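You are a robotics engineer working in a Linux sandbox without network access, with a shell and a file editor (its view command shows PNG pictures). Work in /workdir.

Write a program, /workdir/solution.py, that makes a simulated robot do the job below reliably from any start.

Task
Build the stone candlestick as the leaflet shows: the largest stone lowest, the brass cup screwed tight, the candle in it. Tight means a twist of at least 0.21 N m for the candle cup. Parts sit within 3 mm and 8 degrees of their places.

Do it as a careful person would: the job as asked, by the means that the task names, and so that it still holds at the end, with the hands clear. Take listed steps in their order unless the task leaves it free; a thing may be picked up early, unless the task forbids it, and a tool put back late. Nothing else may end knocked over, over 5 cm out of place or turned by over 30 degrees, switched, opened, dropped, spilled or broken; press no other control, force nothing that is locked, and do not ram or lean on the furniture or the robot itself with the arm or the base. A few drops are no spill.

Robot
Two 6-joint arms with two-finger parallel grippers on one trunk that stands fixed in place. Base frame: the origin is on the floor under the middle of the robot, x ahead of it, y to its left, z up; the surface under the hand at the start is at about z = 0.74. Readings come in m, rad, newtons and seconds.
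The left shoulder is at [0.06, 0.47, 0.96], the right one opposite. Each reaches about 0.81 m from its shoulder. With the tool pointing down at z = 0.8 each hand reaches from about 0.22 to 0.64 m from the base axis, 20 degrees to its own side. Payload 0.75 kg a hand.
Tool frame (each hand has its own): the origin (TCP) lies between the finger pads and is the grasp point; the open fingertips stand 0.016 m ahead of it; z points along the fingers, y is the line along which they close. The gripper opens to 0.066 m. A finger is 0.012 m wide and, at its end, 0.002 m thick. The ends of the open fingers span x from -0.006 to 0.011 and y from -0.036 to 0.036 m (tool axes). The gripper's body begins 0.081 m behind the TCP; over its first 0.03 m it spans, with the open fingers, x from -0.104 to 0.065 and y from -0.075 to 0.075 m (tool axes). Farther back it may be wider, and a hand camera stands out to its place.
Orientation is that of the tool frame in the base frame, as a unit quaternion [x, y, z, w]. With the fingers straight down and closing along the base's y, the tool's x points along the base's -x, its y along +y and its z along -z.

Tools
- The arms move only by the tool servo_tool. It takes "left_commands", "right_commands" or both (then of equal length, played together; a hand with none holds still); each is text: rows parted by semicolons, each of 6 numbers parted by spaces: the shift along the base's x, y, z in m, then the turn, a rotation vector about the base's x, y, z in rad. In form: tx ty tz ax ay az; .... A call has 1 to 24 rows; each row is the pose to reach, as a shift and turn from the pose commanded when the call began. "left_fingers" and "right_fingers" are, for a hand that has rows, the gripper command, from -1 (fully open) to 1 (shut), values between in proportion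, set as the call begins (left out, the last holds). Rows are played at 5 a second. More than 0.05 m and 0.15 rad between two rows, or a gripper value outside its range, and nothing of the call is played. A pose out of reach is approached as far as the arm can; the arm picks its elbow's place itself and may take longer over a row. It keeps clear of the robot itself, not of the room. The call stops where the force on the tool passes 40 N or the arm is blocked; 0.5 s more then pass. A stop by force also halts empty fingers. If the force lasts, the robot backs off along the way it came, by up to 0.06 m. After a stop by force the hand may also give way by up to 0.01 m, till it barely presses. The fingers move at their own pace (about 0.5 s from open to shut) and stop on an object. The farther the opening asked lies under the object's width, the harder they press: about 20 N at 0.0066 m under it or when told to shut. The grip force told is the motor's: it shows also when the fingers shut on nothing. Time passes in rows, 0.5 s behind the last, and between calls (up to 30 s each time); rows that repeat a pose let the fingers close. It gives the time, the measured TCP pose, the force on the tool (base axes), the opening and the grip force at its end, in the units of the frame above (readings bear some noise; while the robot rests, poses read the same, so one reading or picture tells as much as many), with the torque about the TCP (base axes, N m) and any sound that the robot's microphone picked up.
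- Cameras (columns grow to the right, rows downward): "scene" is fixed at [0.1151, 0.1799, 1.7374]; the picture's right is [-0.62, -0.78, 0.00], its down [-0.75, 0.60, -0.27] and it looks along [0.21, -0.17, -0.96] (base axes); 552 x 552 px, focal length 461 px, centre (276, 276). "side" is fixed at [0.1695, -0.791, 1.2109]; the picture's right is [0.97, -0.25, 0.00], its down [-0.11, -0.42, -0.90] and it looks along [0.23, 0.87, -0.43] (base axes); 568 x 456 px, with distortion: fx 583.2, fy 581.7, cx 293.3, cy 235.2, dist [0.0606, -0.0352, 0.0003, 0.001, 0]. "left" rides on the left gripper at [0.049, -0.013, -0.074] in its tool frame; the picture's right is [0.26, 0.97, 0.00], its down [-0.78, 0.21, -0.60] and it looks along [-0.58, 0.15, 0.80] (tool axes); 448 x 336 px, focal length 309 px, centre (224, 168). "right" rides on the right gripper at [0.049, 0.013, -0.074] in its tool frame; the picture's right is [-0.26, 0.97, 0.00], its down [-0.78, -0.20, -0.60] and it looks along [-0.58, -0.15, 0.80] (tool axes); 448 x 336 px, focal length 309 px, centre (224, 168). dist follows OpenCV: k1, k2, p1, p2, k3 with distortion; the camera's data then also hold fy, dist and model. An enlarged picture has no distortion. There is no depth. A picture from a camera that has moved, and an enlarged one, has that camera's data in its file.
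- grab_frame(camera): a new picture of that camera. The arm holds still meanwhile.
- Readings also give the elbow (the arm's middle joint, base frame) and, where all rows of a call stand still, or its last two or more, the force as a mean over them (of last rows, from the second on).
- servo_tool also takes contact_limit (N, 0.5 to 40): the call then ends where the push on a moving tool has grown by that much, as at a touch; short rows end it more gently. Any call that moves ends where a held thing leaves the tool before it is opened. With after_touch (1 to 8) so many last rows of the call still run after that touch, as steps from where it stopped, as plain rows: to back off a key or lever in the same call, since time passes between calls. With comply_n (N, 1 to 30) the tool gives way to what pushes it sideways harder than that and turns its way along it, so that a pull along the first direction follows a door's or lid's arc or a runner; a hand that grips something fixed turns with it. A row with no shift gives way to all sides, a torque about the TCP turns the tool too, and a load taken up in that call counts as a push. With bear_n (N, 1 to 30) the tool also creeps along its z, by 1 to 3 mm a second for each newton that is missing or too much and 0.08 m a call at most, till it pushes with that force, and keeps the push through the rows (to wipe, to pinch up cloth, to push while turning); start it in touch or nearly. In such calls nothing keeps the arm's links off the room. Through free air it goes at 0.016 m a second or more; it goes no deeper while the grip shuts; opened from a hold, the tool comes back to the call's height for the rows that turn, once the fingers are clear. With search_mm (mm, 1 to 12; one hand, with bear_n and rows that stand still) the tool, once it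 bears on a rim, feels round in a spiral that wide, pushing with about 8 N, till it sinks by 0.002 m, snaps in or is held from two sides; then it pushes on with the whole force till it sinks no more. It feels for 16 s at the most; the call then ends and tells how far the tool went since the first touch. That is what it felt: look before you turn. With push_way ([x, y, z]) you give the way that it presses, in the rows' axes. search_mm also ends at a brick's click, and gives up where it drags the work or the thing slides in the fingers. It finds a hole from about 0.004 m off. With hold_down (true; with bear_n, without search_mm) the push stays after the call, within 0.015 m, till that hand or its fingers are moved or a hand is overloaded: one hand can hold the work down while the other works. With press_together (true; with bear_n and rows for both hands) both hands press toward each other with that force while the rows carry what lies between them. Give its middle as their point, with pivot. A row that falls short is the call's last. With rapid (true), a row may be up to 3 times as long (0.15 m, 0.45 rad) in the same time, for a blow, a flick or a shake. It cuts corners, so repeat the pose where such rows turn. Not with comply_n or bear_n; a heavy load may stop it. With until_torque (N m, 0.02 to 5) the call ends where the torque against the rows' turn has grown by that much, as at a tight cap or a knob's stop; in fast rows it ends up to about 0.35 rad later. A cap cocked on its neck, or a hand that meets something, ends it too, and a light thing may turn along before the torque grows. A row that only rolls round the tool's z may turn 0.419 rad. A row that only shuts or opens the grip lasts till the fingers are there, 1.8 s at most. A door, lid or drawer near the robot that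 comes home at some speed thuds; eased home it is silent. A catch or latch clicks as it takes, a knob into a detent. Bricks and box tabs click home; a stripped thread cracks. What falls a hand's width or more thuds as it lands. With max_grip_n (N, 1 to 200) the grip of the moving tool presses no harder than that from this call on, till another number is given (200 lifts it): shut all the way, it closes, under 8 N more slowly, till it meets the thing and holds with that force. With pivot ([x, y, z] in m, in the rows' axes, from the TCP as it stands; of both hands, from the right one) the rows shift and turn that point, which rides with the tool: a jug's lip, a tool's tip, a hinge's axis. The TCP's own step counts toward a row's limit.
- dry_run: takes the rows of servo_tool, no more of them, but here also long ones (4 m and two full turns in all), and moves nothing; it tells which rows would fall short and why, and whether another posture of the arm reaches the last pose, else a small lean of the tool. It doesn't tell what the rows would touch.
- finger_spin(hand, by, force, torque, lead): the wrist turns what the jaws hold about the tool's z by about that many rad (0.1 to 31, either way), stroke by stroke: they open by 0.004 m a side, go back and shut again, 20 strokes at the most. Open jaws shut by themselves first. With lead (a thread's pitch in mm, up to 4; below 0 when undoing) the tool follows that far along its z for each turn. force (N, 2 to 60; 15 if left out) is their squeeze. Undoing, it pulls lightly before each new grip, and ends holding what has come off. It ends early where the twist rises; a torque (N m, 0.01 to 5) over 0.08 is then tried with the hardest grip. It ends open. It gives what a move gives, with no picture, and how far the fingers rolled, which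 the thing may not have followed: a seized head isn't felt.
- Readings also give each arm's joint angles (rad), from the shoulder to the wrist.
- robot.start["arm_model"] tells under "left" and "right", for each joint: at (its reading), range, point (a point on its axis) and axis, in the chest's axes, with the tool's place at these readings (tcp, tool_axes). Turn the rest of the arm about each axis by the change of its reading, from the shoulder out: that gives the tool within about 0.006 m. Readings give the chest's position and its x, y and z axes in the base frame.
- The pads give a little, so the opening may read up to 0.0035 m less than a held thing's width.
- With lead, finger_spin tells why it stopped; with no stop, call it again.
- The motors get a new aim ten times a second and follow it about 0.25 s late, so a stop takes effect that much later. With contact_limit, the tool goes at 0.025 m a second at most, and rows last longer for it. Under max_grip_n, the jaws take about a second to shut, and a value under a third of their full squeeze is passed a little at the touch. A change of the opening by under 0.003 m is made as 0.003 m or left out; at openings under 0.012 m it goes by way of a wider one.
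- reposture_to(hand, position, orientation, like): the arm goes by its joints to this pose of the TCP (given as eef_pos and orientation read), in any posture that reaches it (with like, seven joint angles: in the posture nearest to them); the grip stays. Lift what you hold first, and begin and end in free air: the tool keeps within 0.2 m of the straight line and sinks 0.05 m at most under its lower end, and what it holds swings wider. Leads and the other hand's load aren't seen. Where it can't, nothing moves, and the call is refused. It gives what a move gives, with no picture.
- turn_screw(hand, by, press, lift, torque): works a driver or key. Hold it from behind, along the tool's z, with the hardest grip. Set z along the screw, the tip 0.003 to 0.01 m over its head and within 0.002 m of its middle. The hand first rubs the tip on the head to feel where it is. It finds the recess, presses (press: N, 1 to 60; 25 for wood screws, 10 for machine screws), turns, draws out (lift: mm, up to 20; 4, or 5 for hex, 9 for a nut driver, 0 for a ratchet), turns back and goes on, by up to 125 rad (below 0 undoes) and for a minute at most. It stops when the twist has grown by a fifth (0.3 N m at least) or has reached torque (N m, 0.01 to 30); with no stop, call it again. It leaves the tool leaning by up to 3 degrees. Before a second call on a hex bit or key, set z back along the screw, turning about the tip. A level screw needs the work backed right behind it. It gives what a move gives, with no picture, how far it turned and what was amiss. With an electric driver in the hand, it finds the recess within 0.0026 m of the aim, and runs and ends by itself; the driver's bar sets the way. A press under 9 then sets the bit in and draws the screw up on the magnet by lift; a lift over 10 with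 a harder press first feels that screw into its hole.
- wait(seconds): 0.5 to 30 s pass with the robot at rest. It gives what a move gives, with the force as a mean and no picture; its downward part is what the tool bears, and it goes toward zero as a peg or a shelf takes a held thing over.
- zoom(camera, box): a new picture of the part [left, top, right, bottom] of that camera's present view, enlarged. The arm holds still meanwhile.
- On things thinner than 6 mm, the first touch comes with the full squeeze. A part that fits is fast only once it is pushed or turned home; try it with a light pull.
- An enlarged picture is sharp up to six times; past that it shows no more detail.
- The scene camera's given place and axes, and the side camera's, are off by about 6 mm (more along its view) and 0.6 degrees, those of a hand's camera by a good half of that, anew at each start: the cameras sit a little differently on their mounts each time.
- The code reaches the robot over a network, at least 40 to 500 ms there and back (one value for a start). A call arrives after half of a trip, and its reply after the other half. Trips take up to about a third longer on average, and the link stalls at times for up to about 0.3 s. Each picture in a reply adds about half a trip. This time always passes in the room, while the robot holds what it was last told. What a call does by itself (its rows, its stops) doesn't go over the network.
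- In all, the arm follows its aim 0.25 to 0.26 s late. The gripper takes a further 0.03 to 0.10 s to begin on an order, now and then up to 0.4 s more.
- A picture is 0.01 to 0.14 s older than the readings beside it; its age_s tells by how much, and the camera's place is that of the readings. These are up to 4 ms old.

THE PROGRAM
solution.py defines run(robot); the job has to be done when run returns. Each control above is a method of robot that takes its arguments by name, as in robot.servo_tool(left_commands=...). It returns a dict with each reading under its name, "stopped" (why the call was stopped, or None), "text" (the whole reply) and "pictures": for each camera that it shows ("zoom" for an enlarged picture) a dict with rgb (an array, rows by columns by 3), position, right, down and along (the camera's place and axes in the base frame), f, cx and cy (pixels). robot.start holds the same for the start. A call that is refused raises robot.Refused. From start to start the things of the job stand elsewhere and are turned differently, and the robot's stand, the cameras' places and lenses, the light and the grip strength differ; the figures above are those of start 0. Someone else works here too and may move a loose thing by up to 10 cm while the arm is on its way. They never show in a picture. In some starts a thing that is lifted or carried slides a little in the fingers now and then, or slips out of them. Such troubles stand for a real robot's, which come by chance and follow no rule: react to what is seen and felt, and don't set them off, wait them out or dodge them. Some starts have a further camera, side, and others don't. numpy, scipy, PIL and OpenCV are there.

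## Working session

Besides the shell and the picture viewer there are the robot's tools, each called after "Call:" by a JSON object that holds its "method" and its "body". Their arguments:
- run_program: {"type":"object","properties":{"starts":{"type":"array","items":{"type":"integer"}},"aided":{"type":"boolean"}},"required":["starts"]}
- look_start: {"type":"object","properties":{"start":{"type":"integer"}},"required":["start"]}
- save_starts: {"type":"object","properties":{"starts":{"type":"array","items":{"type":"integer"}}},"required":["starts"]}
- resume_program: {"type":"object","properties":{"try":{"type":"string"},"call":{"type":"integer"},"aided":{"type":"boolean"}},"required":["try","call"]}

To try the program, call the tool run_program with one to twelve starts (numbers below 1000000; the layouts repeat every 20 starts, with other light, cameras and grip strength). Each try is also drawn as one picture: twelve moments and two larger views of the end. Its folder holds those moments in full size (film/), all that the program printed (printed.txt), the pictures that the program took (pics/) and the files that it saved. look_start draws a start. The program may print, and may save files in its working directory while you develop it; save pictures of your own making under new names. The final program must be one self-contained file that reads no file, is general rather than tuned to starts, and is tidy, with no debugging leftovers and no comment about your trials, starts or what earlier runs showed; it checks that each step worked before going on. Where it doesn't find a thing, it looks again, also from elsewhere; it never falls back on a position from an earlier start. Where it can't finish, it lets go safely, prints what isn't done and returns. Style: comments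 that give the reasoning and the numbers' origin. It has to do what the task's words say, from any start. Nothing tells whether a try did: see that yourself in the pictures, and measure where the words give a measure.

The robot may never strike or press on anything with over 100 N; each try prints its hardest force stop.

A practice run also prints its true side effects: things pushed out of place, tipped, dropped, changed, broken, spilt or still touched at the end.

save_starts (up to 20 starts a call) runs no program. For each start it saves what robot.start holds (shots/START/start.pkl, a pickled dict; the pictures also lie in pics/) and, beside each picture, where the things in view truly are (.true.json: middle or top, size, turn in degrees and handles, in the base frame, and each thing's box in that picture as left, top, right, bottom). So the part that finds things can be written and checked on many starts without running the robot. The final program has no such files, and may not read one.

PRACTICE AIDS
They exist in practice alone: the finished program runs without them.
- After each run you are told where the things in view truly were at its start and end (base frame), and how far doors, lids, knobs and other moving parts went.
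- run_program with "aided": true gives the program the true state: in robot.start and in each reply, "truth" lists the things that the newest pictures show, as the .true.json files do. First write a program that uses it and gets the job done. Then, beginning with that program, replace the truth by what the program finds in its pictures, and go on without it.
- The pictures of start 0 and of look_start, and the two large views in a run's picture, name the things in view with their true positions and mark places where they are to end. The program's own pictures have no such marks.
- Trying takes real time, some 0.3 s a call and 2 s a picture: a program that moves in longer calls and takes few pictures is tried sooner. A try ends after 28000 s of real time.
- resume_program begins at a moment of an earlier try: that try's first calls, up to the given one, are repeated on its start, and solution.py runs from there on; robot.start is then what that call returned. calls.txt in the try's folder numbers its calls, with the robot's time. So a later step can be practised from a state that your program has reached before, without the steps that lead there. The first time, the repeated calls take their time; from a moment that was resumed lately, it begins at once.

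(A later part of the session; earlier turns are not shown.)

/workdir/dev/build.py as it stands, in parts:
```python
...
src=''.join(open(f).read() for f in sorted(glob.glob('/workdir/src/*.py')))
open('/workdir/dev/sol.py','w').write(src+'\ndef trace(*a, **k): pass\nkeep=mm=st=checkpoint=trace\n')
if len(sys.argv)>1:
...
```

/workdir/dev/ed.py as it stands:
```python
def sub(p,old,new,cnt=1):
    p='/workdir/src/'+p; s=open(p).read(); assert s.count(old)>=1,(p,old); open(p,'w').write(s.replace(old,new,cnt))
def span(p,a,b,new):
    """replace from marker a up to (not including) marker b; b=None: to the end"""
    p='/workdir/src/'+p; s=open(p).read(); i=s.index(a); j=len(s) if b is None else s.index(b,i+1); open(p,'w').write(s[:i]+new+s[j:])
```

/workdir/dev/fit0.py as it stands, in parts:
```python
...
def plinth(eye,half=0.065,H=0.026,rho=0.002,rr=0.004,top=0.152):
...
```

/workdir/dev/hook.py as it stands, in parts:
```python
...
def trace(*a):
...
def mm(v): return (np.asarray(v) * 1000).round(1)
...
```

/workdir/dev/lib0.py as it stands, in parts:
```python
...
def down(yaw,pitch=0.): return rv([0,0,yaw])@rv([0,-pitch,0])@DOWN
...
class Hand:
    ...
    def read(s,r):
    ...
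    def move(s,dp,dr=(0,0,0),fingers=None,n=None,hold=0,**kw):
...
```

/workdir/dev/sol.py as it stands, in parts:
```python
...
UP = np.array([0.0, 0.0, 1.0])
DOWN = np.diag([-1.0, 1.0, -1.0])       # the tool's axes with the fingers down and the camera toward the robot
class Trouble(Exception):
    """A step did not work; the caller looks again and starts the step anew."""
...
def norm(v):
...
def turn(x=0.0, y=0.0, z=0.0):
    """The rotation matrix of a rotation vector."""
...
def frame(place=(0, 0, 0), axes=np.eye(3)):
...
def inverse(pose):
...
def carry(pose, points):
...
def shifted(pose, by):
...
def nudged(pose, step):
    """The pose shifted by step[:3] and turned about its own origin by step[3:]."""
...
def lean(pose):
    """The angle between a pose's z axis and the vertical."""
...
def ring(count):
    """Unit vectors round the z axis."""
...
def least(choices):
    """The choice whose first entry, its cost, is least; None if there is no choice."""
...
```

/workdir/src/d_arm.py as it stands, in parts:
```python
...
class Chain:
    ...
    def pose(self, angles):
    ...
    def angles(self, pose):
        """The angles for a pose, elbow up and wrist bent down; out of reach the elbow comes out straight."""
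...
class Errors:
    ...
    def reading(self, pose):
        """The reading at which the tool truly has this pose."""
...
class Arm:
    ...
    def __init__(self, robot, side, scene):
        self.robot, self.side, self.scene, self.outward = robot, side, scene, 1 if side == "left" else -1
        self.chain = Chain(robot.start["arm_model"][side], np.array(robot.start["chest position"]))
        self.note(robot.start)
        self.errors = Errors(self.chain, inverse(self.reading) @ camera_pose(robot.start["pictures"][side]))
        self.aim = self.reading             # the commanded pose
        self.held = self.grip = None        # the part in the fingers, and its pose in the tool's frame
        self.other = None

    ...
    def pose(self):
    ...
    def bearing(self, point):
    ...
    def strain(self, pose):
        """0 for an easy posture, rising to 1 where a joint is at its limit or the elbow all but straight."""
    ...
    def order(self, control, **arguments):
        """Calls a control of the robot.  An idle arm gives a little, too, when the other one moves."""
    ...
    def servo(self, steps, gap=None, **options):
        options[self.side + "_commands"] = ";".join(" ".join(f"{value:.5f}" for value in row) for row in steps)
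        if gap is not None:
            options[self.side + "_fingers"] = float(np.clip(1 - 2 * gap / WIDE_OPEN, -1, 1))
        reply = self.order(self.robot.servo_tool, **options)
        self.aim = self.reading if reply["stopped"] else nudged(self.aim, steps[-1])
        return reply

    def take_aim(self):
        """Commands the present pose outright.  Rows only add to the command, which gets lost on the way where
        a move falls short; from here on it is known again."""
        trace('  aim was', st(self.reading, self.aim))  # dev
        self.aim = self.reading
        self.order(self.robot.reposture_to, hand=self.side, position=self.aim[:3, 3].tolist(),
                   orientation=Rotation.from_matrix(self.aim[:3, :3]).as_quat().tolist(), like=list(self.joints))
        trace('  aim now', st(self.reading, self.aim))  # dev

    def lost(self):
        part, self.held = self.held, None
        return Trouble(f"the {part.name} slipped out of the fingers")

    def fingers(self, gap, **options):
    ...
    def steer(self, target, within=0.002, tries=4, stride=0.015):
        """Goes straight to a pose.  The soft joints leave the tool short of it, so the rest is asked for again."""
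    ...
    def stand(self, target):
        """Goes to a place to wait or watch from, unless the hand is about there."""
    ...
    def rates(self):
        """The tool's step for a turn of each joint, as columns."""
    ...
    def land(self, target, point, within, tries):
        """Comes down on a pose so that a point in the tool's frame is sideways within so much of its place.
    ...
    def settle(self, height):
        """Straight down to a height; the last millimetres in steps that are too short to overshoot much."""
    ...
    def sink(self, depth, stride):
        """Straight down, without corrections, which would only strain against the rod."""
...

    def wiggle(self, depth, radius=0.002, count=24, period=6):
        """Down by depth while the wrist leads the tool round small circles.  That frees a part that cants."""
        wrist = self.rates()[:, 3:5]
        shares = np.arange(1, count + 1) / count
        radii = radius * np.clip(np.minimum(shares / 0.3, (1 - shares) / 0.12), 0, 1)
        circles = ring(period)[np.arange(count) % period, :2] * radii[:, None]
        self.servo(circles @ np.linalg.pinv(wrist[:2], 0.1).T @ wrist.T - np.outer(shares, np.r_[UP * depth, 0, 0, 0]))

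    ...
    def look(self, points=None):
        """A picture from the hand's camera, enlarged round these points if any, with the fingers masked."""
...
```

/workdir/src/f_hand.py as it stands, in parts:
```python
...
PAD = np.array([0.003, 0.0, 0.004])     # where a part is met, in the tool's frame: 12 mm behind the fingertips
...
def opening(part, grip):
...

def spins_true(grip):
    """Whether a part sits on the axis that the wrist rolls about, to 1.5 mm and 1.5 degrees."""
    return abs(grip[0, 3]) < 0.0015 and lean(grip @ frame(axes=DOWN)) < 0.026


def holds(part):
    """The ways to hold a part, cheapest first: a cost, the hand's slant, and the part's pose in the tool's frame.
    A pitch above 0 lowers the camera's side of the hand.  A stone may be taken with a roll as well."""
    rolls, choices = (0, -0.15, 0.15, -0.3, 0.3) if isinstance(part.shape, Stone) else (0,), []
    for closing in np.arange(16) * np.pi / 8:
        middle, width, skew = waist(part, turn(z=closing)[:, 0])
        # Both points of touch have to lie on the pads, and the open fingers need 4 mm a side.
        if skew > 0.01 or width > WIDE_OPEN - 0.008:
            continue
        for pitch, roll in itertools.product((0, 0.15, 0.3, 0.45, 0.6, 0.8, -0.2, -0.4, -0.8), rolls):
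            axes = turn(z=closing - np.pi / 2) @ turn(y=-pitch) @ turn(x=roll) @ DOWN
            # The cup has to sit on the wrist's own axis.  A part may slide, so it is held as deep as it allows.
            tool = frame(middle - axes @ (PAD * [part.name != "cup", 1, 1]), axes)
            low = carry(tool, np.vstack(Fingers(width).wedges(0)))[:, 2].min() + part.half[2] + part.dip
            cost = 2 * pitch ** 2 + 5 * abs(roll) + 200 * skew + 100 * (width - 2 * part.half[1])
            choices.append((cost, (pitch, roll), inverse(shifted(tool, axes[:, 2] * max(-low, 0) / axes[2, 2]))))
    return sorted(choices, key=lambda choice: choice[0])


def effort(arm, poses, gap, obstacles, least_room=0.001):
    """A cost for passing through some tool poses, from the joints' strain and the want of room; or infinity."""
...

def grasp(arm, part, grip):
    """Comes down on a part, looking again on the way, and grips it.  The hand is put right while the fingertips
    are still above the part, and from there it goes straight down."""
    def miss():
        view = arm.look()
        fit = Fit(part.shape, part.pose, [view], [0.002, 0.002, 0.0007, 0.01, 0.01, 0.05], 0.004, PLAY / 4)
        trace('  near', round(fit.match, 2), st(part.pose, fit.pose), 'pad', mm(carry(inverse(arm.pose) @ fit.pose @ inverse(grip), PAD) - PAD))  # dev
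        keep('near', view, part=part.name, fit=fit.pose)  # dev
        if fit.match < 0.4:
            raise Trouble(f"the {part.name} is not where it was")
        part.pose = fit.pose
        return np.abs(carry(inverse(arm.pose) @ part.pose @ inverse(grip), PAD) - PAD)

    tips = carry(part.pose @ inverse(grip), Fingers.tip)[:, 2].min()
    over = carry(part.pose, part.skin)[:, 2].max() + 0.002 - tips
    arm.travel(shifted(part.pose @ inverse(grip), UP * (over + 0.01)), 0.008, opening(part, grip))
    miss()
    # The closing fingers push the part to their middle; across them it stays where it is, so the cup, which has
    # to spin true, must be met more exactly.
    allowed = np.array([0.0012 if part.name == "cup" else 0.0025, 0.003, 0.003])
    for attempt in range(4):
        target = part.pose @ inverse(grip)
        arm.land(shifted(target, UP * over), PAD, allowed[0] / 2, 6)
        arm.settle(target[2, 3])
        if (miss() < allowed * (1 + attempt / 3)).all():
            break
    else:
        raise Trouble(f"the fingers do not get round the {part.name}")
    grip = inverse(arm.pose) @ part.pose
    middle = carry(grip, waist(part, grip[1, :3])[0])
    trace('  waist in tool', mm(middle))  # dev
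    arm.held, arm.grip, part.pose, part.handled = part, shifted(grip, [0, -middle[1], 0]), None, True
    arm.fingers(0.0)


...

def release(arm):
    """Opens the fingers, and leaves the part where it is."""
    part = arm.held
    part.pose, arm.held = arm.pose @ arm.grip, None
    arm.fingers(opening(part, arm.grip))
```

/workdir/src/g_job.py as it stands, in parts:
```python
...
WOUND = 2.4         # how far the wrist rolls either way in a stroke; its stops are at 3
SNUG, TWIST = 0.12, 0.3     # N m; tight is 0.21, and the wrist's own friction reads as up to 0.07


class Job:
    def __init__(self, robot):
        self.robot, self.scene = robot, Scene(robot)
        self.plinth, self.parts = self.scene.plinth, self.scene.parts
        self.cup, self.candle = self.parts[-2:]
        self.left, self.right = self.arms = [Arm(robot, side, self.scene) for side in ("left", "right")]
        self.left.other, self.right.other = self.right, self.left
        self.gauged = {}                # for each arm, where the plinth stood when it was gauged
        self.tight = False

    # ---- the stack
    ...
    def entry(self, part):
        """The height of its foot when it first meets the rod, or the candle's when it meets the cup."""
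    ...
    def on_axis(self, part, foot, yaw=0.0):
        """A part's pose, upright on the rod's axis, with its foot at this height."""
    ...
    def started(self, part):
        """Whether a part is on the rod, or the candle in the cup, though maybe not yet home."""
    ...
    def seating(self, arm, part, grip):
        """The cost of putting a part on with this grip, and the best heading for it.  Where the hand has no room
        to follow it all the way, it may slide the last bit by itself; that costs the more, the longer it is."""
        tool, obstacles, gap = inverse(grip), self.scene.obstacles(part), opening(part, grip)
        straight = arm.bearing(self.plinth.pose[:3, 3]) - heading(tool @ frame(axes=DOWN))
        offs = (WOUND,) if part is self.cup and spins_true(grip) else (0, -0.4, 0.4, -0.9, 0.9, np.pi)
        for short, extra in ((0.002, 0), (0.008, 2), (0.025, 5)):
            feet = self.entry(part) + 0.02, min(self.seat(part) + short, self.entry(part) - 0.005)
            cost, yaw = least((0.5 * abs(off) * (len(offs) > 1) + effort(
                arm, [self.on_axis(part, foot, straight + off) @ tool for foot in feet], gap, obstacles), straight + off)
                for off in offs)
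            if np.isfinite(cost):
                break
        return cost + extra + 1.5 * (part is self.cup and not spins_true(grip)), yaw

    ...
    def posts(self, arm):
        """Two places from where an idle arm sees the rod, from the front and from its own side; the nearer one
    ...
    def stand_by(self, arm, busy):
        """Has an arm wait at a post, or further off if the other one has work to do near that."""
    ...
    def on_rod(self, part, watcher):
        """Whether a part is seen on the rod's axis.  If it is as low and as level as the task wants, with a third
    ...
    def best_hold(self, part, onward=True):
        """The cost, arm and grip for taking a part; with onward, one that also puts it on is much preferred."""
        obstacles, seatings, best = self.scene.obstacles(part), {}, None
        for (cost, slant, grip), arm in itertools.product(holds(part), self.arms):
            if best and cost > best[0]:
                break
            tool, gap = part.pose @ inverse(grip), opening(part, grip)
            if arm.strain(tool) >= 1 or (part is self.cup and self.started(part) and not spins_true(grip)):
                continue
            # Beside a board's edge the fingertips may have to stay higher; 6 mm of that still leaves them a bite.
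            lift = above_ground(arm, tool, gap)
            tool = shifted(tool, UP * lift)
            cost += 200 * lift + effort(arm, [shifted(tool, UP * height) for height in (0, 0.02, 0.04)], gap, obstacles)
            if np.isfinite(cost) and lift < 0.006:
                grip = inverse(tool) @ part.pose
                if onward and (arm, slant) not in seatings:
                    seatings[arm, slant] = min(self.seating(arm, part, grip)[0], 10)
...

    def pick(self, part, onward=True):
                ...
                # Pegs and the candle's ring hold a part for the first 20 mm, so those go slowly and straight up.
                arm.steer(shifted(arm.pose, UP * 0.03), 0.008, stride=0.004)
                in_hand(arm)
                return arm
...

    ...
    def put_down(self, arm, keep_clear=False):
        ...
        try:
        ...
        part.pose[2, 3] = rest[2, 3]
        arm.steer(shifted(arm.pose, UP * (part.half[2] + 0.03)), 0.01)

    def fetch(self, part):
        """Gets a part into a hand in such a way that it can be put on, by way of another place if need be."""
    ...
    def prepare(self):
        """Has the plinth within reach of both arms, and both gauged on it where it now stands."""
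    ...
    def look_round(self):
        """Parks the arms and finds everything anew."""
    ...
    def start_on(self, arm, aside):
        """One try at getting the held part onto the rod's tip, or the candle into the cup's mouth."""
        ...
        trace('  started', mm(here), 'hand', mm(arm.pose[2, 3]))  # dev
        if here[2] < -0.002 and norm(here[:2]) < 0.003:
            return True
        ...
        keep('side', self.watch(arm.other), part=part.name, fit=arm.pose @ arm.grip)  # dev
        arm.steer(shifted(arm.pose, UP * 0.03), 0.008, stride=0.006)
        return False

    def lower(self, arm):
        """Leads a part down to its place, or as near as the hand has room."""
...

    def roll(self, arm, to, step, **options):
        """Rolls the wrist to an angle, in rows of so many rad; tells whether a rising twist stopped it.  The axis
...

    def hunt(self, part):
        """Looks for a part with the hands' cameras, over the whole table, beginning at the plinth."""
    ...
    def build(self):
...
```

```bash
cd /workdir
python3 - <<'E'
import sys; sys.path.insert(0,'dev')
from ed import *
sub('d_arm.py','''        self.aim = self.reading             # the commanded pose
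''','')
sub('d_arm.py','''        reply = self.order(self.robot.servo_tool, **options)
        self.aim = self.reading if reply["stopped"] else nudged(self.aim, steps[-1])
        return reply
''','''        return self.order(self.robot.servo_tool, **options)
''')
span('d_arm.py','    def take_aim(self','    def lost(self','''    def relax(self):
        """Commands the present pose outright, and returns it.  Rows only add to the command, so it is not known
        otherwise."""
        aim = self.reading
        self.order(self.robot.reposture_to, hand=self.side, position=aim[:3, 3].tolist(),
                   orientation=Rotation.from_matrix(aim[:3, :3]).as_quat().tolist(), like=list(self.joints))
        return aim

''')
sub('d_arm.py','''    def wiggle(self''','''    def rise(self, height, stride):
        """Straight up after a way down.  The shoulder is first sent ahead by its stickiness; else the wrist would
        start alone and drag the fingers 6 mm aside."""
        self.servo(np.outer((0.5, 1), -0.028 * self.rates()[:, 1]))
        self.sink(-height, stride)

    def wiggle(self''')
span('f_hand.py','def spins_true','def holds','')
sub('f_hand.py','''            # The cup has to sit on the wrist's own axis.  A part may slide, so it is held as deep as it allows.
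            tool = frame(middle - axes @ (PAD * [part.name != "cup", 1, 1]), axes)
''','''            # A part may slide, so it is held as deep as it allows.
            tool = frame(middle - axes @ PAD, axes)
''')
sub('f_hand.py','def grasp(arm, part, grip):','def grasp(arm, part, grip, across=0.0025):')
sub('f_hand.py','''    # The closing fingers push the part to their middle; across them it stays where it is, so the cup, which has
    # to spin true, must be met more exactly.
    allowed = np.array([0.0012 if part.name == "cup" else 0.0025, 0.003, 0.003])
''','''    # The closing fingers push the part to their middle; across them it stays where it is.
    allowed = np.array([across, 0.003, 0.003])
''')
sub('f_hand.py','''def release(arm):
    """Opens the fingers, and leaves the part where it is."""
    part = arm.held
    part.pose, arm.held = arm.pose @ arm.grip, None
    arm.fingers(opening(part, arm.grip))''','''def release(arm, top=0.0):
    """Opens the fingers, leaves the part where it is, and rises clear of it and of a top at some height."""
    part = arm.held
    part.pose, arm.held = arm.pose @ arm.grip, None
    arm.fingers(opening(part, arm.grip))
    arm.rise(max(top, part.pose[2, 3] + part.half[2]) + 0.035 - arm.pose[2, 3], 0.01)''')
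sub('g_job.py','''        offs = (WOUND,) if part is self.cup and spins_true(grip) else (0, -0.4, 0.4, -0.9, 0.9, np.pi)
''','')
sub('g_job.py','''            cost, yaw = least((0.5 * abs(off) * (len(offs) > 1) + effort(
                arm, [self.on_axis(part, foot, straight + off) @ tool for foot in feet], gap, obstacles), straight + off)
                for off in offs)
''','''            cost, yaw = least((0.5 * abs(yaw - straight) + effort(
                arm, [self.on_axis(part, foot, yaw) @ tool for foot in feet], gap, obstacles), yaw)
                for yaw in straight + np.array([0, -0.4, 0.4, -0.9, 0.9, np.pi]))
''')
sub('g_job.py','''cost + extra + 1.5 * (part is self.cup and not spins_true(grip)), yaw''','cost + extra, yaw')
sub('g_job.py','''arm.strain(tool) >= 1 or (part is self.cup and self.started(part) and not spins_true(grip)):''','arm.strain(tool) >= 1:')
sub('g_job.py','''                arm.steer(shifted(arm.pose, UP * 0.03), 0.008, stride=0.004)
''','''                arm.rise(0.03, 0.004)
''')
sub('g_job.py','''        arm.steer(shifted(arm.pose, UP * (part.half[2] + 0.03)), 0.01)
''','')
sub('g_job.py','''        arm.steer(shifted(arm.pose, UP * 0.03), 0.008, stride=0.006)
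        return False''','''        arm.rise(0.02, 0.006)
        return False''')
span('g_job.py','    def roll(self','    def hunt(self','''    def stroke(self, arm):
        """Turns the held cup on by one roll of the wrist, and tells whether that has made it tight."""
        # The axis has to be the commanded one, so that no other joint is asked to move.
        roll = np.r_[0, 0, 0, arm.relax()[:3, 2]]
        for _ in range(2):
            reply = arm.servo(np.outer(np.linspace(0, WOUND - 0.1, 18)[1:], roll), until_torque=SNUG)
            trace('   roll', np.round(arm.chain.angles(arm.reading)[5], 2), 'at', mm(arm.pose[:3, 3] - self.plinth.pose[:3, 3]), 'lean', np.degrees(lean(arm.pose @ frame(axes=DOWN))).round(1), 'T', round(-arm.reading[:3, 2] @ reply[arm.side + '_ft_torque'], 2), 'gap', mm(arm.gap))  # dev
            if reply["stopped"]:
                break
        else:
            return False
        # That stop overshoots and then draws back, which loosens the cup again.  So the rest goes in short steps,
        # as far as the pads can turn it.
        twists = []
        while len(twists) < 20 and max(twists, default=0) < FIRM:
            reply = arm.servo(np.outer((0.012, 0.025), roll))
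            twists.append(-arm.reading[:3, 2] @ reply[arm.side + "_ft_torque"])
            step_hook(self, arm, twists)  # dev
        trace('  twists', np.round(twists, 2))  # dev
        return max(twists) > TIGHT

    def screw(self):
        """Turns the cup down until it is tight.  It is taken afresh for each stroke, within 1 mm of the wrist's
        axis: turned off centre, it would rock the plinth and make it walk."""
        cup = self.cup
        for _ in range(10):
            tools = [(arm, frame(cup.pose[:3, 3] + UP * (cup.hold + PAD[2]),
                                 turn(z=arm.bearing(cup.pose[:3, 3]) + WOUND) @ DOWN)) for arm in self.arms]
            arm, tool = min(tools, key=lambda each: each[0].strain(each[1]))
            if arm.strain(tool) >= 1:
                raise Trouble("no hand reaches the cup to turn it")
            self.stand_by(arm.other, cup.pose[:3, 3])
            grasp(arm, cup, inverse(tool) @ cup.pose, 0.001)
            try:
                self.tight = self.stroke(arm)
            finally:
                release(arm)
            cup.pose = frame(cup.pose[:3, 3])
            if self.tight:
                break
        return arm

    def put_on(self, part):
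        """Takes a part to its place, lets go, and looks whether it is there."""
        if not self.started(part):
            self.prepare()
            arm = self.fetch(part)
            arm.other.stand(self.posts(arm.other)[0])
            if not any(self.start_on(arm, aside) for aside in np.vstack([np.zeros((2, 3)), 0.001 * ring(4)])):
                raise Trouble(f"the {part.name} does not go on")
        elif part is self.cup:
            arm = self.screw()
        else:
            hold = self.best_hold(part)
            if hold is None:
                raise Trouble(f"no hand can take the {part.name} where it has stuck")
            _, arm, grip = hold
            arm.other.stand(self.posts(arm.other)[0])
            grasp(arm, part, grip)
        try:
            if part is not self.cup:
                self.lower(arm)
        finally:
            if arm.held:
                release(arm, self.entry(part))
        if not self.on_rod(part, arm.other):
            raise Trouble(f"the {part.name} is not on the rod")

''')
span('g_job.py','SNUG, TWIST = ','\n\nclass Job','''# Twists in N m.  The task asks for 0.21, and the wrist's own friction reads as up to 0.05.  The pads slip at 0.3
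# to 0.5, and from 0.4 on the plinth is apt to turn along.
SNUG, TIGHT, FIRM = 0.12, 0.27, 0.4
''')
E
cat >> dev/hook.py <<'E'
def step_hook(job, arm, twists): pass
E
sed -i 's/keep=mm=st=checkpoint=trace/keep=mm=st=checkpoint=step_hook=trace/' dev/build.py
cat > dev/x8.py <<'E'
FIRM = 0.6
def step_hook(job, arm, twists):
    if len(twists) % 2: return
    arm.other.look(); t = SPY[0].truth; trace('  yaws', np.round(twists[-2:], 2), round(np.degrees(arm.chain.angles(arm.reading)[5])), t['cup']['yaw'] - t['plinth']['yaw'], t['plinth']['yaw'], mm(arm.gap))
def main(job):
    job.look_round(); job.prepare()
    for p in job.parts[:7]: p.built = True
    job.build()
E
grep -n "def stand_by" -A8 src/g_job.py; python3 dev/build.py hook x8
```

```text
68:    def stand_by(self, arm, busy):
69-        """Has an arm wait at a post, or further off if the other one has work to do near that."""
70-        posts = [post for post in self.posts(arm) if norm(post[:2, 3] - busy[:2]) > 0.25] if arm in self.gauged else []
71-        if posts:
72-            arm.stand(posts[0])
73-        else:
74-            arm.park()
75-
76-    def watch(self, watcher):
1867 lines
```

```bash
cd /workdir; python3 - <<'E'
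import sys; sys.path.insert(0,'dev')
from ed import *
sub('g_job.py','''            self.stand_by(arm.other, cup.pose[:3, 3])
''','''            arm.other.stand(self.posts(arm.other)[0])
''')
sub('g_job.py','''            if arm.held:
                release(arm, self.entry(part))''','''            release(arm, self.entry(part))''')
sub('f_hand.py','''    part = arm.held
    part.pose, arm.held = arm.pose @ arm.grip, None
    arm.fingers(opening(part, arm.grip))
    arm.rise(max(top, part.pose[2, 3] + part.half[2]) + 0.035 - arm.pose[2, 3], 0.01)''','''    part = arm.held
    if part:
        part.pose, arm.held = arm.pose @ arm.grip, None
        arm.fingers(opening(part, arm.grip))
        arm.rise(max(top, part.pose[2, 3] + part.half[2]) + 0.035 - arm.pose[2, 3], 0.01)''')
E
python3 dev/build.py hook x8
```

```text
1867 lines
```

Call:
{"method": "run_program", "body": {"starts": [6,12,16,17], "aided": true}}

```text
start 6: the program ran to its end; ended at 1082 s after 535 calls; force stops 0; side effects: none; picture: runs/024_start6/film.png
truly, at the start (base frame, m): slate plinth middle [0.526, -0.085, 0.816], turned -151.0 degrees; drilled stone middle [0.536, 0.078, 0.752], turned -144.0 degrees; drilled stone middle [0.424, 0.312, 0.759], turned -1.0 degrees; drilled stone middle [0.362, -0.07, 0.75], turned 42.0 degrees; drilled stone middle [0.278, 0.212, 0.757], turned 103.0 degrees; drilled stone middle [0.432, 0.226, 0.757], turned 20.0 degrees; wooden collar middle [0.374, -0.286, 0.761], turned 88.0 degrees; drip dish middle [0.459, -0.294, 0.76], turned 88.0 degrees; candle middle [0.461, -0.379, 0.798], turned 88.0 degrees; candle cup middle [0.359, -0.352, 0.765], turned -121.0 degrees; stone board middle [0.382, 0.221, 0.744], turned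 -84.0 degrees; fittings board middle [0.417, -0.332, 0.752], turned -92.0 degrees
truly, at the end (base frame, m): slate plinth middle [0.386, -0.041, 0.816], turned -171.0 degrees; drilled stone middle [0.536, 0.078, 0.752], turned -144.0 degrees; drilled stone middle [0.424, 0.312, 0.759], turned -1.0 degrees; drilled stone middle [0.545, -0.447, 0.75], turned 2.0 degrees; drilled stone middle [0.278, 0.212, 0.757], turned 103.0 degrees; drilled stone middle [0.432, 0.226, 0.757], turned 20.0 degrees; wooden collar middle [0.372, -0.286, 0.761], turned 87.0 degrees; drip dish middle [0.457, -0.296, 0.76], turned 87.0 degrees; candle middle [0.386, -0.042, 0.948], turned 132.0 degrees; candle cup middle [0.386, -0.041, 0.901], turned -83.0 degrees; fittings board middle [0.415, -0.334, 0.752], turned -93.0 degrees
214 the fingers do not get round the cup
done 535 1232

start 12: the program ran to its end; ended at 714 s after 364 calls; force stops 0; side effects: none; picture: runs/024_start12/film.png
truly, at the start (base frame, m): slate plinth middle [0.447, -0.111, 0.816], turned -99.0 degrees; drilled stone middle [0.522, 0.084, 0.757], turned -79.0 degrees; drilled stone middle [0.427, 0.281, 0.759], turned -1.0 degrees; drilled stone middle [0.298, 0.305, 0.758], turned -28.0 degrees; drilled stone middle [0.412, 0.402, 0.749], turned -39.0 degrees; drilled stone middle [0.353, 0.196, 0.757], turned -91.0 degrees; wooden collar middle [0.375, -0.269, 0.761], turned 83.0 degrees; drip dish middle [0.459, -0.283, 0.76], turned 83.0 degrees; candle middle [0.454, -0.368, 0.798], turned 83.0 degrees; candle cup middle [0.377, -0.346, 0.765], turned -147.0 degrees; fittings board middle [0.415, -0.318, 0.752], turned -97.0 degrees; stone board middle [0.385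, 0.191, 0.744], turned -84.0 degrees
truly, at the end (base frame, m): slate plinth middle [0.386, -0.043, 0.816], turned -97.0 degrees; drilled stone middle [0.522, 0.084, 0.757], turned -79.0 degrees; drilled stone middle [0.427, 0.281, 0.759], turned -1.0 degrees; drilled stone middle [0.298, 0.305, 0.758], turned -28.0 degrees; drilled stone middle [0.412, 0.402, 0.749], turned -39.0 degrees; drilled stone middle [0.353, 0.196, 0.757], turned -91.0 degrees; wooden collar middle [0.374, -0.269, 0.761], turned 83.0 degrees; drip dish middle [0.458, -0.285, 0.76], turned 83.0 degrees; candle middle [0.387, -0.042, 0.948], turned 128.0 degrees; candle cup middle [0.386, -0.043, 0.901], turned -114.0 degrees; fittings board middle [0.413, -0.319, 0.752], turned -97.0 degrees
done 364 898

start 16: the program ran to its end; ended at 878 s after 433 calls; force stops 0; side effects: none; picture: runs/024_start16/film.png
truly, at the start (base frame, m): slate plinth middle [0.526, 0.001, 0.816], turned 43.0 degrees; drilled stone middle [0.44, 0.168, 0.76], turned -25.0 degrees; drilled stone middle [0.389, 0.377, 0.759], turned 45.0 degrees; drilled stone middle [0.301, 0.144, 0.758], turned -95.0 degrees; drilled stone middle [0.344, 0.058, 0.749], turned -61.0 degrees; drilled stone middle [0.416, 0.266, 0.757], turned 8.0 degrees; wooden collar middle [0.361, -0.229, 0.761], turned 98.0 degrees; drip dish middle [0.446, -0.222, 0.76], turned 98.0 degrees; candle middle [0.463, -0.305, 0.798], turned 98.0 degrees; candle cup middle [0.374, -0.319, 0.765], turned 98.0 degrees; stone board middle [0.366, 0.272, 0.744], turned -96.0 degrees; fittings board middle [0.412, -0.267, 0.752], turned -82.0 degrees
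truly, at the end (base frame, m): slate plinth middle [0.395, -0.056, 0.816], turned 59.0 degrees; drilled stone middle [0.44, 0.168, 0.76], turned -25.0 degrees; drilled stone middle [0.389, 0.377, 0.759], turned 45.0 degrees; drilled stone middle [0.301, 0.144, 0.758], turned -95.0 degrees; drilled stone middle [0.344, 0.058, 0.749], turned -61.0 degrees; drilled stone middle [0.416, 0.266, 0.757], turned 8.0 degrees; wooden collar middle [0.359, -0.23, 0.761], turned 97.0 degrees; drip dish middle [0.444, -0.224, 0.76], turned 97.0 degrees; candle middle [0.395, -0.056, 0.948], turned 117.0 degrees; candle cup middle [0.395, -0.056, 0.901], turned 116.0 degrees
done 433 1079

start 17: the program ran to its end; ended at 770 s after 380 calls; force stops 0; side effects: none; picture: runs/024_start17/film.png
truly, at the start (base frame, m): slate plinth middle [0.495, -0.076, 0.816], turned 164.0 degrees; drilled stone middle [0.317, -0.151, 0.752], turned 117.0 degrees; drilled stone middle [0.468, 0.312, 0.759], turned 77.0 degrees; drilled stone middle [0.338, 0.027, 0.75], turned -79.0 degrees; drilled stone middle [0.51, 0.158, 0.755], turned 128.0 degrees; drilled stone middle [0.37, 0.192, 0.757], turned -177.0 degrees; wooden collar middle [0.35, -0.309, 0.761], turned 107.0 degrees; drip dish middle [0.433, -0.288, 0.76], turned 107.0 degrees; candle middle [0.463, -0.368, 0.798], turned 107.0 degrees; candle cup middle [0.396, -0.364, 0.765], turned 65.0 degrees; fittings board middle [0.407, -0.338, 0.752], turned -73.0 degrees; stone board middle [0.401, 0.221, 0.744], turned -110.0 degrees
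truly, at the end (base frame, m): slate plinth middle [0.349, -0.027, 0.816], turned 176.0 degrees; drilled stone middle [0.317, -0.151, 0.752], turned 117.0 degrees; drilled stone middle [0.468, 0.312, 0.759], turned 77.0 degrees; drilled stone middle [0.429, 0.149, 0.758], turned -86.0 degrees; drilled stone middle [0.51, 0.158, 0.755], turned 128.0 degrees; drilled stone middle [0.37, 0.192, 0.757], turned -177.0 degrees; wooden collar middle [0.347, -0.307, 0.761], turned 106.0 degrees; drip dish middle [0.43, -0.289, 0.76], turned 106.0 degrees; candle middle [0.349, -0.027, 0.948], turned 140.0 degrees; candle cup middle [0.349, -0.027, 0.901], turned 108.0 degrees; fittings board middle [0.403, -0.338, 0.752], turned -74.0 degrees
done 380 961
```

```bash
cd /workdir; for s in 6 12 16 17; do echo "--- $s"; grep -E "yaws" runs/024_start$s/trace.txt | cut -d' ' -f5- | tr '\n' ';'; echo; done; grep -E "started|roll|near|land|TROUBLE" runs/024_start6/trace.txt | awk '/started/{f=1} f' | cut -c1-200 | head -48
```

```text
--- 6
[0.11 0.23] -12 103.0 -170.0 27.6;[0.25 0.27] -10 100.0 -170.0 27.6;[0.28 0.28] -7 98.0 -170.0 27.6;[0.33 0.34] -4 95.0 -170.0 27.6;[0.35 0.38] -1 92.0 -170.0 27.6;[0.31 0.25] 2 91.0 -171.0 27.6;[0.38 0.37] 5 89.0 -171.0 27.6;[0.39 0.42] 7 88.0 -171.0 27.8;[0.46 0.41] 10 88.0 -171.0 27.8;[0.43 0.48] 13 88.0 -171.0 27.9;
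--- 12
[0.06 0.29] -22 -5.0 -97.0 27.9;[0.32 0.33] -19 -8.0 -97.0 27.9;[0.35 0.36] -17 -10.0 -97.0 27.9;[0.33 0.34] -14 -10.0 -97.0 27.9;[0.21 0.26] -10 -10.0 -97.0 27.7;[0.28 0.34] -8 -10.0 -97.0 27.5;[0.39 0.35] -5 -12.0 -97.0 27.5;[0.33 0.35] -2 -14.0 -97.0 27.5;[0.35 0.35] 1 -17.0 -97.0 27.3;[0.41 0.4 ] 3 -17.0 -97.0 27.5;
--- 16
[0.08 0.25] -22 68.0 60.0 27.9;[0.3 0.29] -19 64.0 60.0 27.9;[0.34 0.33] -16 63.0 59.0 27.9;[0.32 0.37] -13 60.0 59.0 27.9;[0.32 0.35] -10 57.0 59.0 27.9;[0.48 0.43] -8 57.0 59.0 28.2;[0.5 0.45] -5 57.0 59.0 28.2;[0.46 0.42] -2 57.0 59.0 28.2;[0.42 0.45] 1 57.0 59.0 28.2;[0.3 0.43] 4 57.0 59.0 27.9;
--- 17
[-0.01 0.26] -23 -54.0 176.0 27.7;[0.25 0.27] -20 -56.0 176.0 27.5;[0.24 0.27] -17 -58.0 176.0 27.7;[0.31 0.33] -15 -60.0 176.0 27.7;[0.35 0.32] -12 -62.0 176.0 27.7;[0.36 0.35] -9 -63.0 176.0 27.7;[0.32 0.34] -6 -65.0 176.0 27.7;[0.39 0.37] -3 -68.0 176.0 27.7;[0.36 0.33] 0 -69.0 176.0 27.9;[0.34 0.35] 3 -69.0 176.0 28.1;
184   started [0.2 -1. -3.9] hand 915.3
193   near 0.84 [1.2 0.2 -0.3] mm [-0.1 0.7 0. ] deg pad [-1.4 -0.2 34.8]
195    land [-3.9 0.2 21.4] [-0.2 -0.1 0.4]
198   near 0.83 [0.2 -0. -0.1] mm [0.1 0.2 -0. ] deg pad [-1.5 -0.1 -0.4]
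202    land [-2.1 -0.3 -0.7] [-0.4 0.5 -0.5] [0.9 -0.5 1.5] [-0.4 0.2 -0.9]
205   near 0.85 [0.2 -0.2 0.1] mm [0.1 0. -0. ] deg pad [-1.9 -1. -1.9]
207    land [-2. 1.1 2.5] [0.1 0.1 -1.1]
210   near 0.83 [-0.1 0. 0.1] mm [-0.1 0. 0. ] deg pad [-2.1 -0.6 -0.3]
212    land [-2.2 0.2 -0.4] [0.2 -0. -0.2]
214   near 0.83 [0.1 0.2 0.3] mm [0.2 -0.1 -0.1] deg pad [-2. -0.6 0.3]
214 TROUBLE the fingers do not get round the cup
234   near 0.86 [1.1 -0.3 -0.5] mm [0.8 0.7 -0.1] deg pad [-1. -0. 25.3]
238    land [-1.7 1.1 14.2] [-0.5 -0.4 0.4] [-0. -0.5 -0.3] [0. -0.1 -1.7]
241   near 0.82 [0.5 -0. 0.6] mm [0.2 0. -0. ] deg pad [-1.5 -0.2 -1. ]
243    land [-2.2 -0.2 -1.1] [-0.1 -0.3 0.2]
246   near 0.82 [-0.1 -0.2 0.2] mm [-0.2 0.1 0.1] deg pad [-2.4 -1.2 -1.3]
252    land [-2.5 1.1 0.9] [-0.4 0.4 1.1] [1. -0.4 -1.8] [0.3 -0.8 0.5] [0.5 0.3 0.6] [-0.2 0.3 0.9]
255   near 0.85 [0.1 0.1 -0.2] mm [-0.1 0.1 0. ] deg pad [-1.7 -0.4 -0.2]
258    land [-1.9 -0.2 -1.8] [0.5 0.3 1.2] [-0.4 -0.1 0.7]
260   near 0.82 [-0.2 0.1 0.2] mm [0.1 0. -0. ] deg pad [-1.7 -0.4 0.5]
263    roll -0.06 at [-0.7 -2. 176.5] lean 1.2 T 0.07 gap 27.9
264    roll 2.24 at [-0.9 2. 175.7] lean 1.3 T 0.08 gap 27.8
272   near 0.85 [1.5 -0.5 0.5] mm [-0.1 0.4 0. ] deg pad [1.2 1.6 33.2]
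274    land [-1.7 -0.7 21.4] [-0.4 0.1 1. ]
277   near 0.84 [0.4 -0.2 0.4] mm [0.2 0.2 -0. ] deg pad [-1.4 0. -1.5]
280    land [-2.1 -0.5 -0.4] [0.3 1. 0.7] [-0.3 -0. 0.9]
283   near 0.84 [0.3 -0.1 0.2] mm [-0.2 0. 0. ] deg pad [-2. -0.2 -2.6]
286    land [-2.1 -0.3 0.7] [0.6 -0.2 1.6] [-0.1 0.2 0.7]
288   near 0.82 [-0.4 0.3 0.1] mm [0.2 -0. -0. ] deg pad [-2.4 -0.1 0.1]
293    land [-2.4 0.1 0.6] [0.4 -0.3 0. ] [0.5 -0.3 0.5] [0.8 -0.4 -1.5] [-0.3 0.1 -0.1]
296   near 0.82 [0.3 -0.2 -0.1] mm [-0.3 0.1 0.1] deg pad [-1.1 -0.5 -1.8]
299    roll -0.07 at [-0.9 -0.8 173.3] lean 1.0 T 0.08 gap 27.8
300    roll 2.24 at [-0.5 0.8 172.7] lean 0.8 T 0.03 gap 27.6
310   near 0.85 [1.6 0.1 0.2] mm [0. 0.4 0. ] deg pad [0.7 -0.2 31.9]
314    land [-1.7 1.3 23.5] [0. -0.8 0.9] [-0.5 0.2 0.9] [0.3 0.2 0.1]
316   near 0.82 [0.2 0.2 0.6] mm [0.1 0.1 -0. ] deg pad [-1.9 -0.4 -0.1]
318    land [-2.2 -0.7 -0.7] [0.5 0.1 0.5]
320   near 0.84 [0.1 -0.3 0.1] mm [0.1 0.1 -0. ] deg pad [-3.1 0.3 0.7]
322    land [-2.7 0.1 -1. ] [0. -0.2 2. ]
325   near 0.81 [-0. 0.1 0. ] mm [-0.2 0.1 0.1] deg pad [-1.9 -0.6 0.2]
328    land [-1.8 -0.3 -1.1] [-0.7 0.6 0.7] [0.3 -0.2 -0.4]
331   near 0.82 [0.2 -0.2 0. ] mm [-0.1 -0. 0. ] deg pad [-1.8 -0.9 -2.1]
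334    roll -0.07 at [-1. -1.3 171.8] lean 1.7 T 0.08 gap 27.8
335    roll 2.23 at [-0.6 1.3 170.9] lean 1.5 T 0.02 gap 27.8
343   near 0.87 [1.4 0.2 0.8] mm [0.1 0.3 0. ] deg pad [1.3 -0.5 32.9]
345    land [-2.8 0.9 20.4] [0.4 0. 2.3]
347   near 0.82 [0.5 0.1 0.7] mm [0.1 0.3 -0. ] deg pad [-1.8 -0.6 -0.1]
353    land FAILED [-1.3 0.6 0. ] [-0.5 -0.6 0.2] [-0.7 0.3 0.8] [-1.3 -0.6 -0.9] [0. 0.1 -2.4] [0.7 -0.1 0.5]
```

```bash
cd /workdir; for s in 12 16 17; do echo "--- $s"; grep -E "near|take|started|over|missed" runs/024_start$s/trace.txt | awk '/near/{n=$0; sub(/.*pad/,"",n); split(n,a," "); z=a[length(a)]; gsub(/]/,"",z); if (z+0<10) printf "%s", n; next} {printf "\n%s: ", substr($0,1,60)}'; echo; done; grep -E "land" runs/024_start1[267]/trace.txt | grep -c FAILED; grep -E "land" runs/024_start1[267]/trace.txt | wc -l; grep -A22 "== candle" runs/024_start16/trace.txt | cut -c1-170
```

```text
--- 12

113  take cup right cost 0.21 slant 0.0:  [-0.5 -0.5 -0.7]
146   over [0.1 0.5 4. ]: 
148   started [-0.1 0.1 -3.3] hand 915.8:  [0.9 0.3 -1.5] [1.5 0.5 -0.8] [0.7 0.2 0. ] [1.3 0.7 -1.7] [0.6 0.7 -0.6] [1.5 0.7 -0.5] [1.1 -0.3 -0.7] [1.2 0.5 -1.9] [1.2 0.1 -0.6] [0.4 0.2 -0.7]
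320  take candle right cost 0.14 slant 9.0:  [9.3 0.7 74. ] [-1.5 0.9 -0.6]
350   over [0.3 0.5 5.1]: 
352   started [0.6 0.9 -7.2] hand 962.6: 
--- 16

115  take cup right cost 0.16 slant 0.0:  [1.7 -0.6 0.4]
149   over [-0. 0.3 6.6]: 
151   started [0. 0.8 -3.4] hand 916.8:  [1.5 0.1 -0.8] [1. 0.8 -0.1] [1.2 1.1 -1. ] [1.2 1.2 -0.6] [1.6 1.1 -0.2] [1.3 1. 0.5] [0.7 1.1 -0.2] [1. 1.4 -0.4] [1. 0.8 0.1] [1.1 0.9 -2. ] [1.2 0.4 -0.1]
329  take candle right cost 0.15 slant 9.0:  [-0.8 -0. -0.6]
360   over [0.1 0.3 5.5]: 
362   started [2.6 1.6 -7. ] hand 962.3: 
362   missed: 
377   over [-0.6 0.6 5.3]: 
379   started [-2.7 -1.6 -7.3] hand 962.5: 
379   missed: 
403   over [0.4 1.8 4.9]: 
405   started [3.9 3.2 -6. ] hand 963.0: 
405   missed: 
419   over [-0.8 1. 7.8]: 
421   started [-2.6 -0.3 -7.8] hand 962.2: 
--- 17

40  take red stone left cost 1.05 slant 0.0:  [-0.1 1.2 -0.2]
148  take cup right cost 0.16 slant 0.0:  [0.5 0.3 -0. ]
185   over [-0.3 -0.4 4. ]: 
187   started [0. -0.6 -3.3] hand 915.6:  [-0.6 -0.6 0.1] [0.1 -1.4 -2.9] [0.5 -1.7 -0.6] [-0.8 -0.9 0. ] [0.2 -1.3 0.4] [-0.6 -0.8 0.6]
338  take candle right cost 0.14 slant 9.0:  [-0.9 -0.8 0.7]
366   over [-0.4 -0.5 6.7]: 
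368   started [0.2 -0.6 -4.5] hand 966.0: 
3
57
322 == candle
329   examine candle [0.87 0.93] [-0.5 0.2 -0.3] mm [-0.1 0. -0.1] deg at [458.8 -331.5 797.7] lean 0.0
329  take candle right cost 0.15 slant 9.0
335   near 0.9 [0.3 0.2 -0.7] mm [0.1 -0.2 0. ] deg pad [8.7 -1.3 73.7]
337    land [1.8 1.6 3.1] [1. -0. 0.]
339   near 0.77 [1.4 0.7 0.4] mm [0.9 -2.4 0.1] deg pad [-0.8 -0. -0.6]
339   waist in tool [2.2 -0. 3.4]
343   in hand 0.84 [1.6 0.1 -0.4] mm [-0.6 3.3 0.1] deg gap 19.5
347   in hand 0.87 [-0.2 -0. 0. ] mm [0. -0.1 -0. ] deg gap 19.5
348    land [-1.4 -1.5 1. ]
349   watch 0.99 [0. -0.2 -0.5] mm [-0.1 -0. 0. ] deg
350   tip 0.77 -0.0
350       truth [-2. 1. 985.] tilt 0
353   watch 0.95 [-0.1 0.1 -1.1] mm [-0.1 0. -0.1] deg
354   tip 0.79 -0.1
354       truth [-2. 0. 983.] tilt 0
355   in hand 0.84 [0.2 0. -0.1] mm [-0. 0.2 -0. ] deg gap 19.5
355   sight [0.69 0.63] error [0.1 2.6 -0.1] [-1.6 1.6 0.4] mm [0.1 -0.4 -0. ] deg foot [-1.6 1.1 15. ] lean 0.1
359    land [0.4 1. 2.7] [-0.7 0.2 -0. ] [-0.8 -0.6 -0.2] [0.2 -0.3 0.2]
360   in hand 0.86 [-0.1 0. 0.1] mm [-0.1 0.2 0. ] deg gap 19.5
360   over [0.1 0.3 5.5]
362   in hand 0.84 [-0.4 -0.4 -0.5] mm [1. -2.7 -0.1] deg gap 19.5
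362   started [2.6 1.6 -7. ] hand 962.3
```

```bash
cd /workdir; python3 - <<'E'
import sys; sys.path.insert(0,'dev')
from ed import *
sub('f_hand.py','''        return np.abs(carry(inverse(arm.pose) @ part.pose @ inverse(grip), PAD) - PAD)
''','''        return carry(part.pose @ inverse(grip), PAD) - carry(arm.pose, PAD)
''')
span('f_hand.py','''    allowed = np.array([across''','''    else:
        raise Trouble(f"the fingers do not get''','''    allowed, ahead = np.array([across, 0.003, 0.003]), np.zeros(3)
    for attempt in range(4):
        target = part.pose @ inverse(grip)
        arm.land(shifted(target, UP * over + ahead), PAD, max(across / 2, 0.0007), 6)
        landed = carry(arm.pose, PAD) - ahead
        arm.settle(target[2, 3])
        # On the way down the hand strays by up to 2 mm, and much the same each time.
        ahead += (landed - carry(arm.pose, PAD)) * [1, 1, 0] / (attempt + 1)
        if (np.abs(miss() @ arm.pose[:3, :3]) < allowed * (1 + attempt / 3)).all():
            break
''')
sub('g_job.py','''if here[2] < -0.002 and norm(here[:2]) < 0.003:''','''if here[2] < -0.002 and norm(here[:2]) < 0.006:''')
sub('g_job.py','''SNUG, TIGHT, FIRM = 0.12, 0.27, 0.4''','''SNUG, TIGHT, FIRM = 0.12, 0.29, 0.4''')
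sub('g_job.py','''            step_hook(self, arm, twists)  # dev
''','')
E
sed -n '/^def grasp/,/^def in_hand/p' src/f_hand.py
```

```text
def grasp(arm, part, grip, across=0.0025):
    """Comes down on a part, looking again on the way, and grips it.  The hand is put right while the fingertips
    are still above the part, and from there it goes straight down."""
    def miss():
        view = arm.look()
        fit = Fit(part.shape, part.pose, [view], [0.002, 0.002, 0.0007, 0.01, 0.01, 0.05], 0.004, PLAY / 4)
        trace('  near', round(fit.match, 2), st(part.pose, fit.pose), 'pad', mm(carry(inverse(arm.pose) @ fit.pose @ inverse(grip), PAD) - PAD))  # dev
        keep('near', view, part=part.name, fit=fit.pose)  # dev
        if fit.match < 0.4:
            raise Trouble(f"the {part.name} is not where it was")
        part.pose = fit.pose
        return carry(part.pose @ inverse(grip), PAD) - carry(arm.pose, PAD)

    tips = carry(part.pose @ inverse(grip), Fingers.tip)[:, 2].min()
    over = carry(part.pose, part.skin)[:, 2].max() + 0.002 - tips
    arm.travel(shifted(part.pose @ inverse(grip), UP * (over + 0.01)), 0.008, opening(part, grip))
    miss()
    # The closing fingers push the part to their middle; across them it stays where it is.
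    allowed, ahead = np.array([across, 0.003, 0.003]), np.zeros(3)
    for attempt in range(4):
        target = part.pose @ inverse(grip)
        arm.land(shifted(target, UP * over + ahead), PAD, max(across / 2, 0.0007), 6)
        landed = carry(arm.pose, PAD) - ahead
        arm.settle(target[2, 3])
        # On the way down the hand strays by up to 2 mm, and much the same each time.
        ahead += (landed - carry(arm.pose, PAD)) * [1, 1, 0] / (attempt + 1)
        if (np.abs(miss() @ arm.pose[:3, :3]) < allowed * (1 + attempt / 3)).all():
            break
    else:
        raise Trouble(f"the fingers do not get round the {part.name}")
    grip = inverse(arm.pose) @ part.pose
    middle = carry(grip, waist(part, grip[1, :3])[0])
    trace('  waist in tool', mm(middle))  # dev
    arm.held, arm.grip, part.pose, part.handled = part, shifted(grip, [0, -middle[1], 0]), None, True
    arm.fingers(0.0)


def in_hand(arm):
```

```bash
cd /workdir; python3 dev/build.py hook; cat > dev/sum.py <<'E'
"""per start summary of a run: sum.py NNN"""
import sys,glob,re
for d in sorted(glob.glob(f'runs/{sys.argv[1]}_start*'),key=lambda p:int(p.split('start')[-1])):
    L=open(d+'/trace.txt').read().splitlines(); o=[]
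    for l in L:
        n=l.split()[0] if l.split() else ''
        if '== ' in l: o.append('|'+l.split('== ')[1].split()[0]+n)
        elif 'missed' in l: o.append('m')
        elif ' put down' in l: o.append('pd')
        elif ' rake' in l: o.append('rake')
        elif ' slide ' in l: o.append('sl')
        elif 'TROUBLE' in l: o.append('T'+n)
        elif 'twists' in l: o.append('tw%.2f'%max(map(float,re.findall(r'-?\d+\.\d*',l.split('twists')[1]))))
        elif ' on rod' in l:
            a=re.findall(r'-?\d+\.\d*',l.split('on rod')[1])
            if float(a[4])>1.5 or float(a[0])+float(a[1])<1.1: o.append('r(%s,%s,%s)'%(a[0],a[1],a[4]))
        elif 'Error' in l or 'Trouble' in l and 'raise' not in l: o.append(l[:80])
    print(d.split('start')[-1],' '.join(o))
E
```

```text
1869 lines
```

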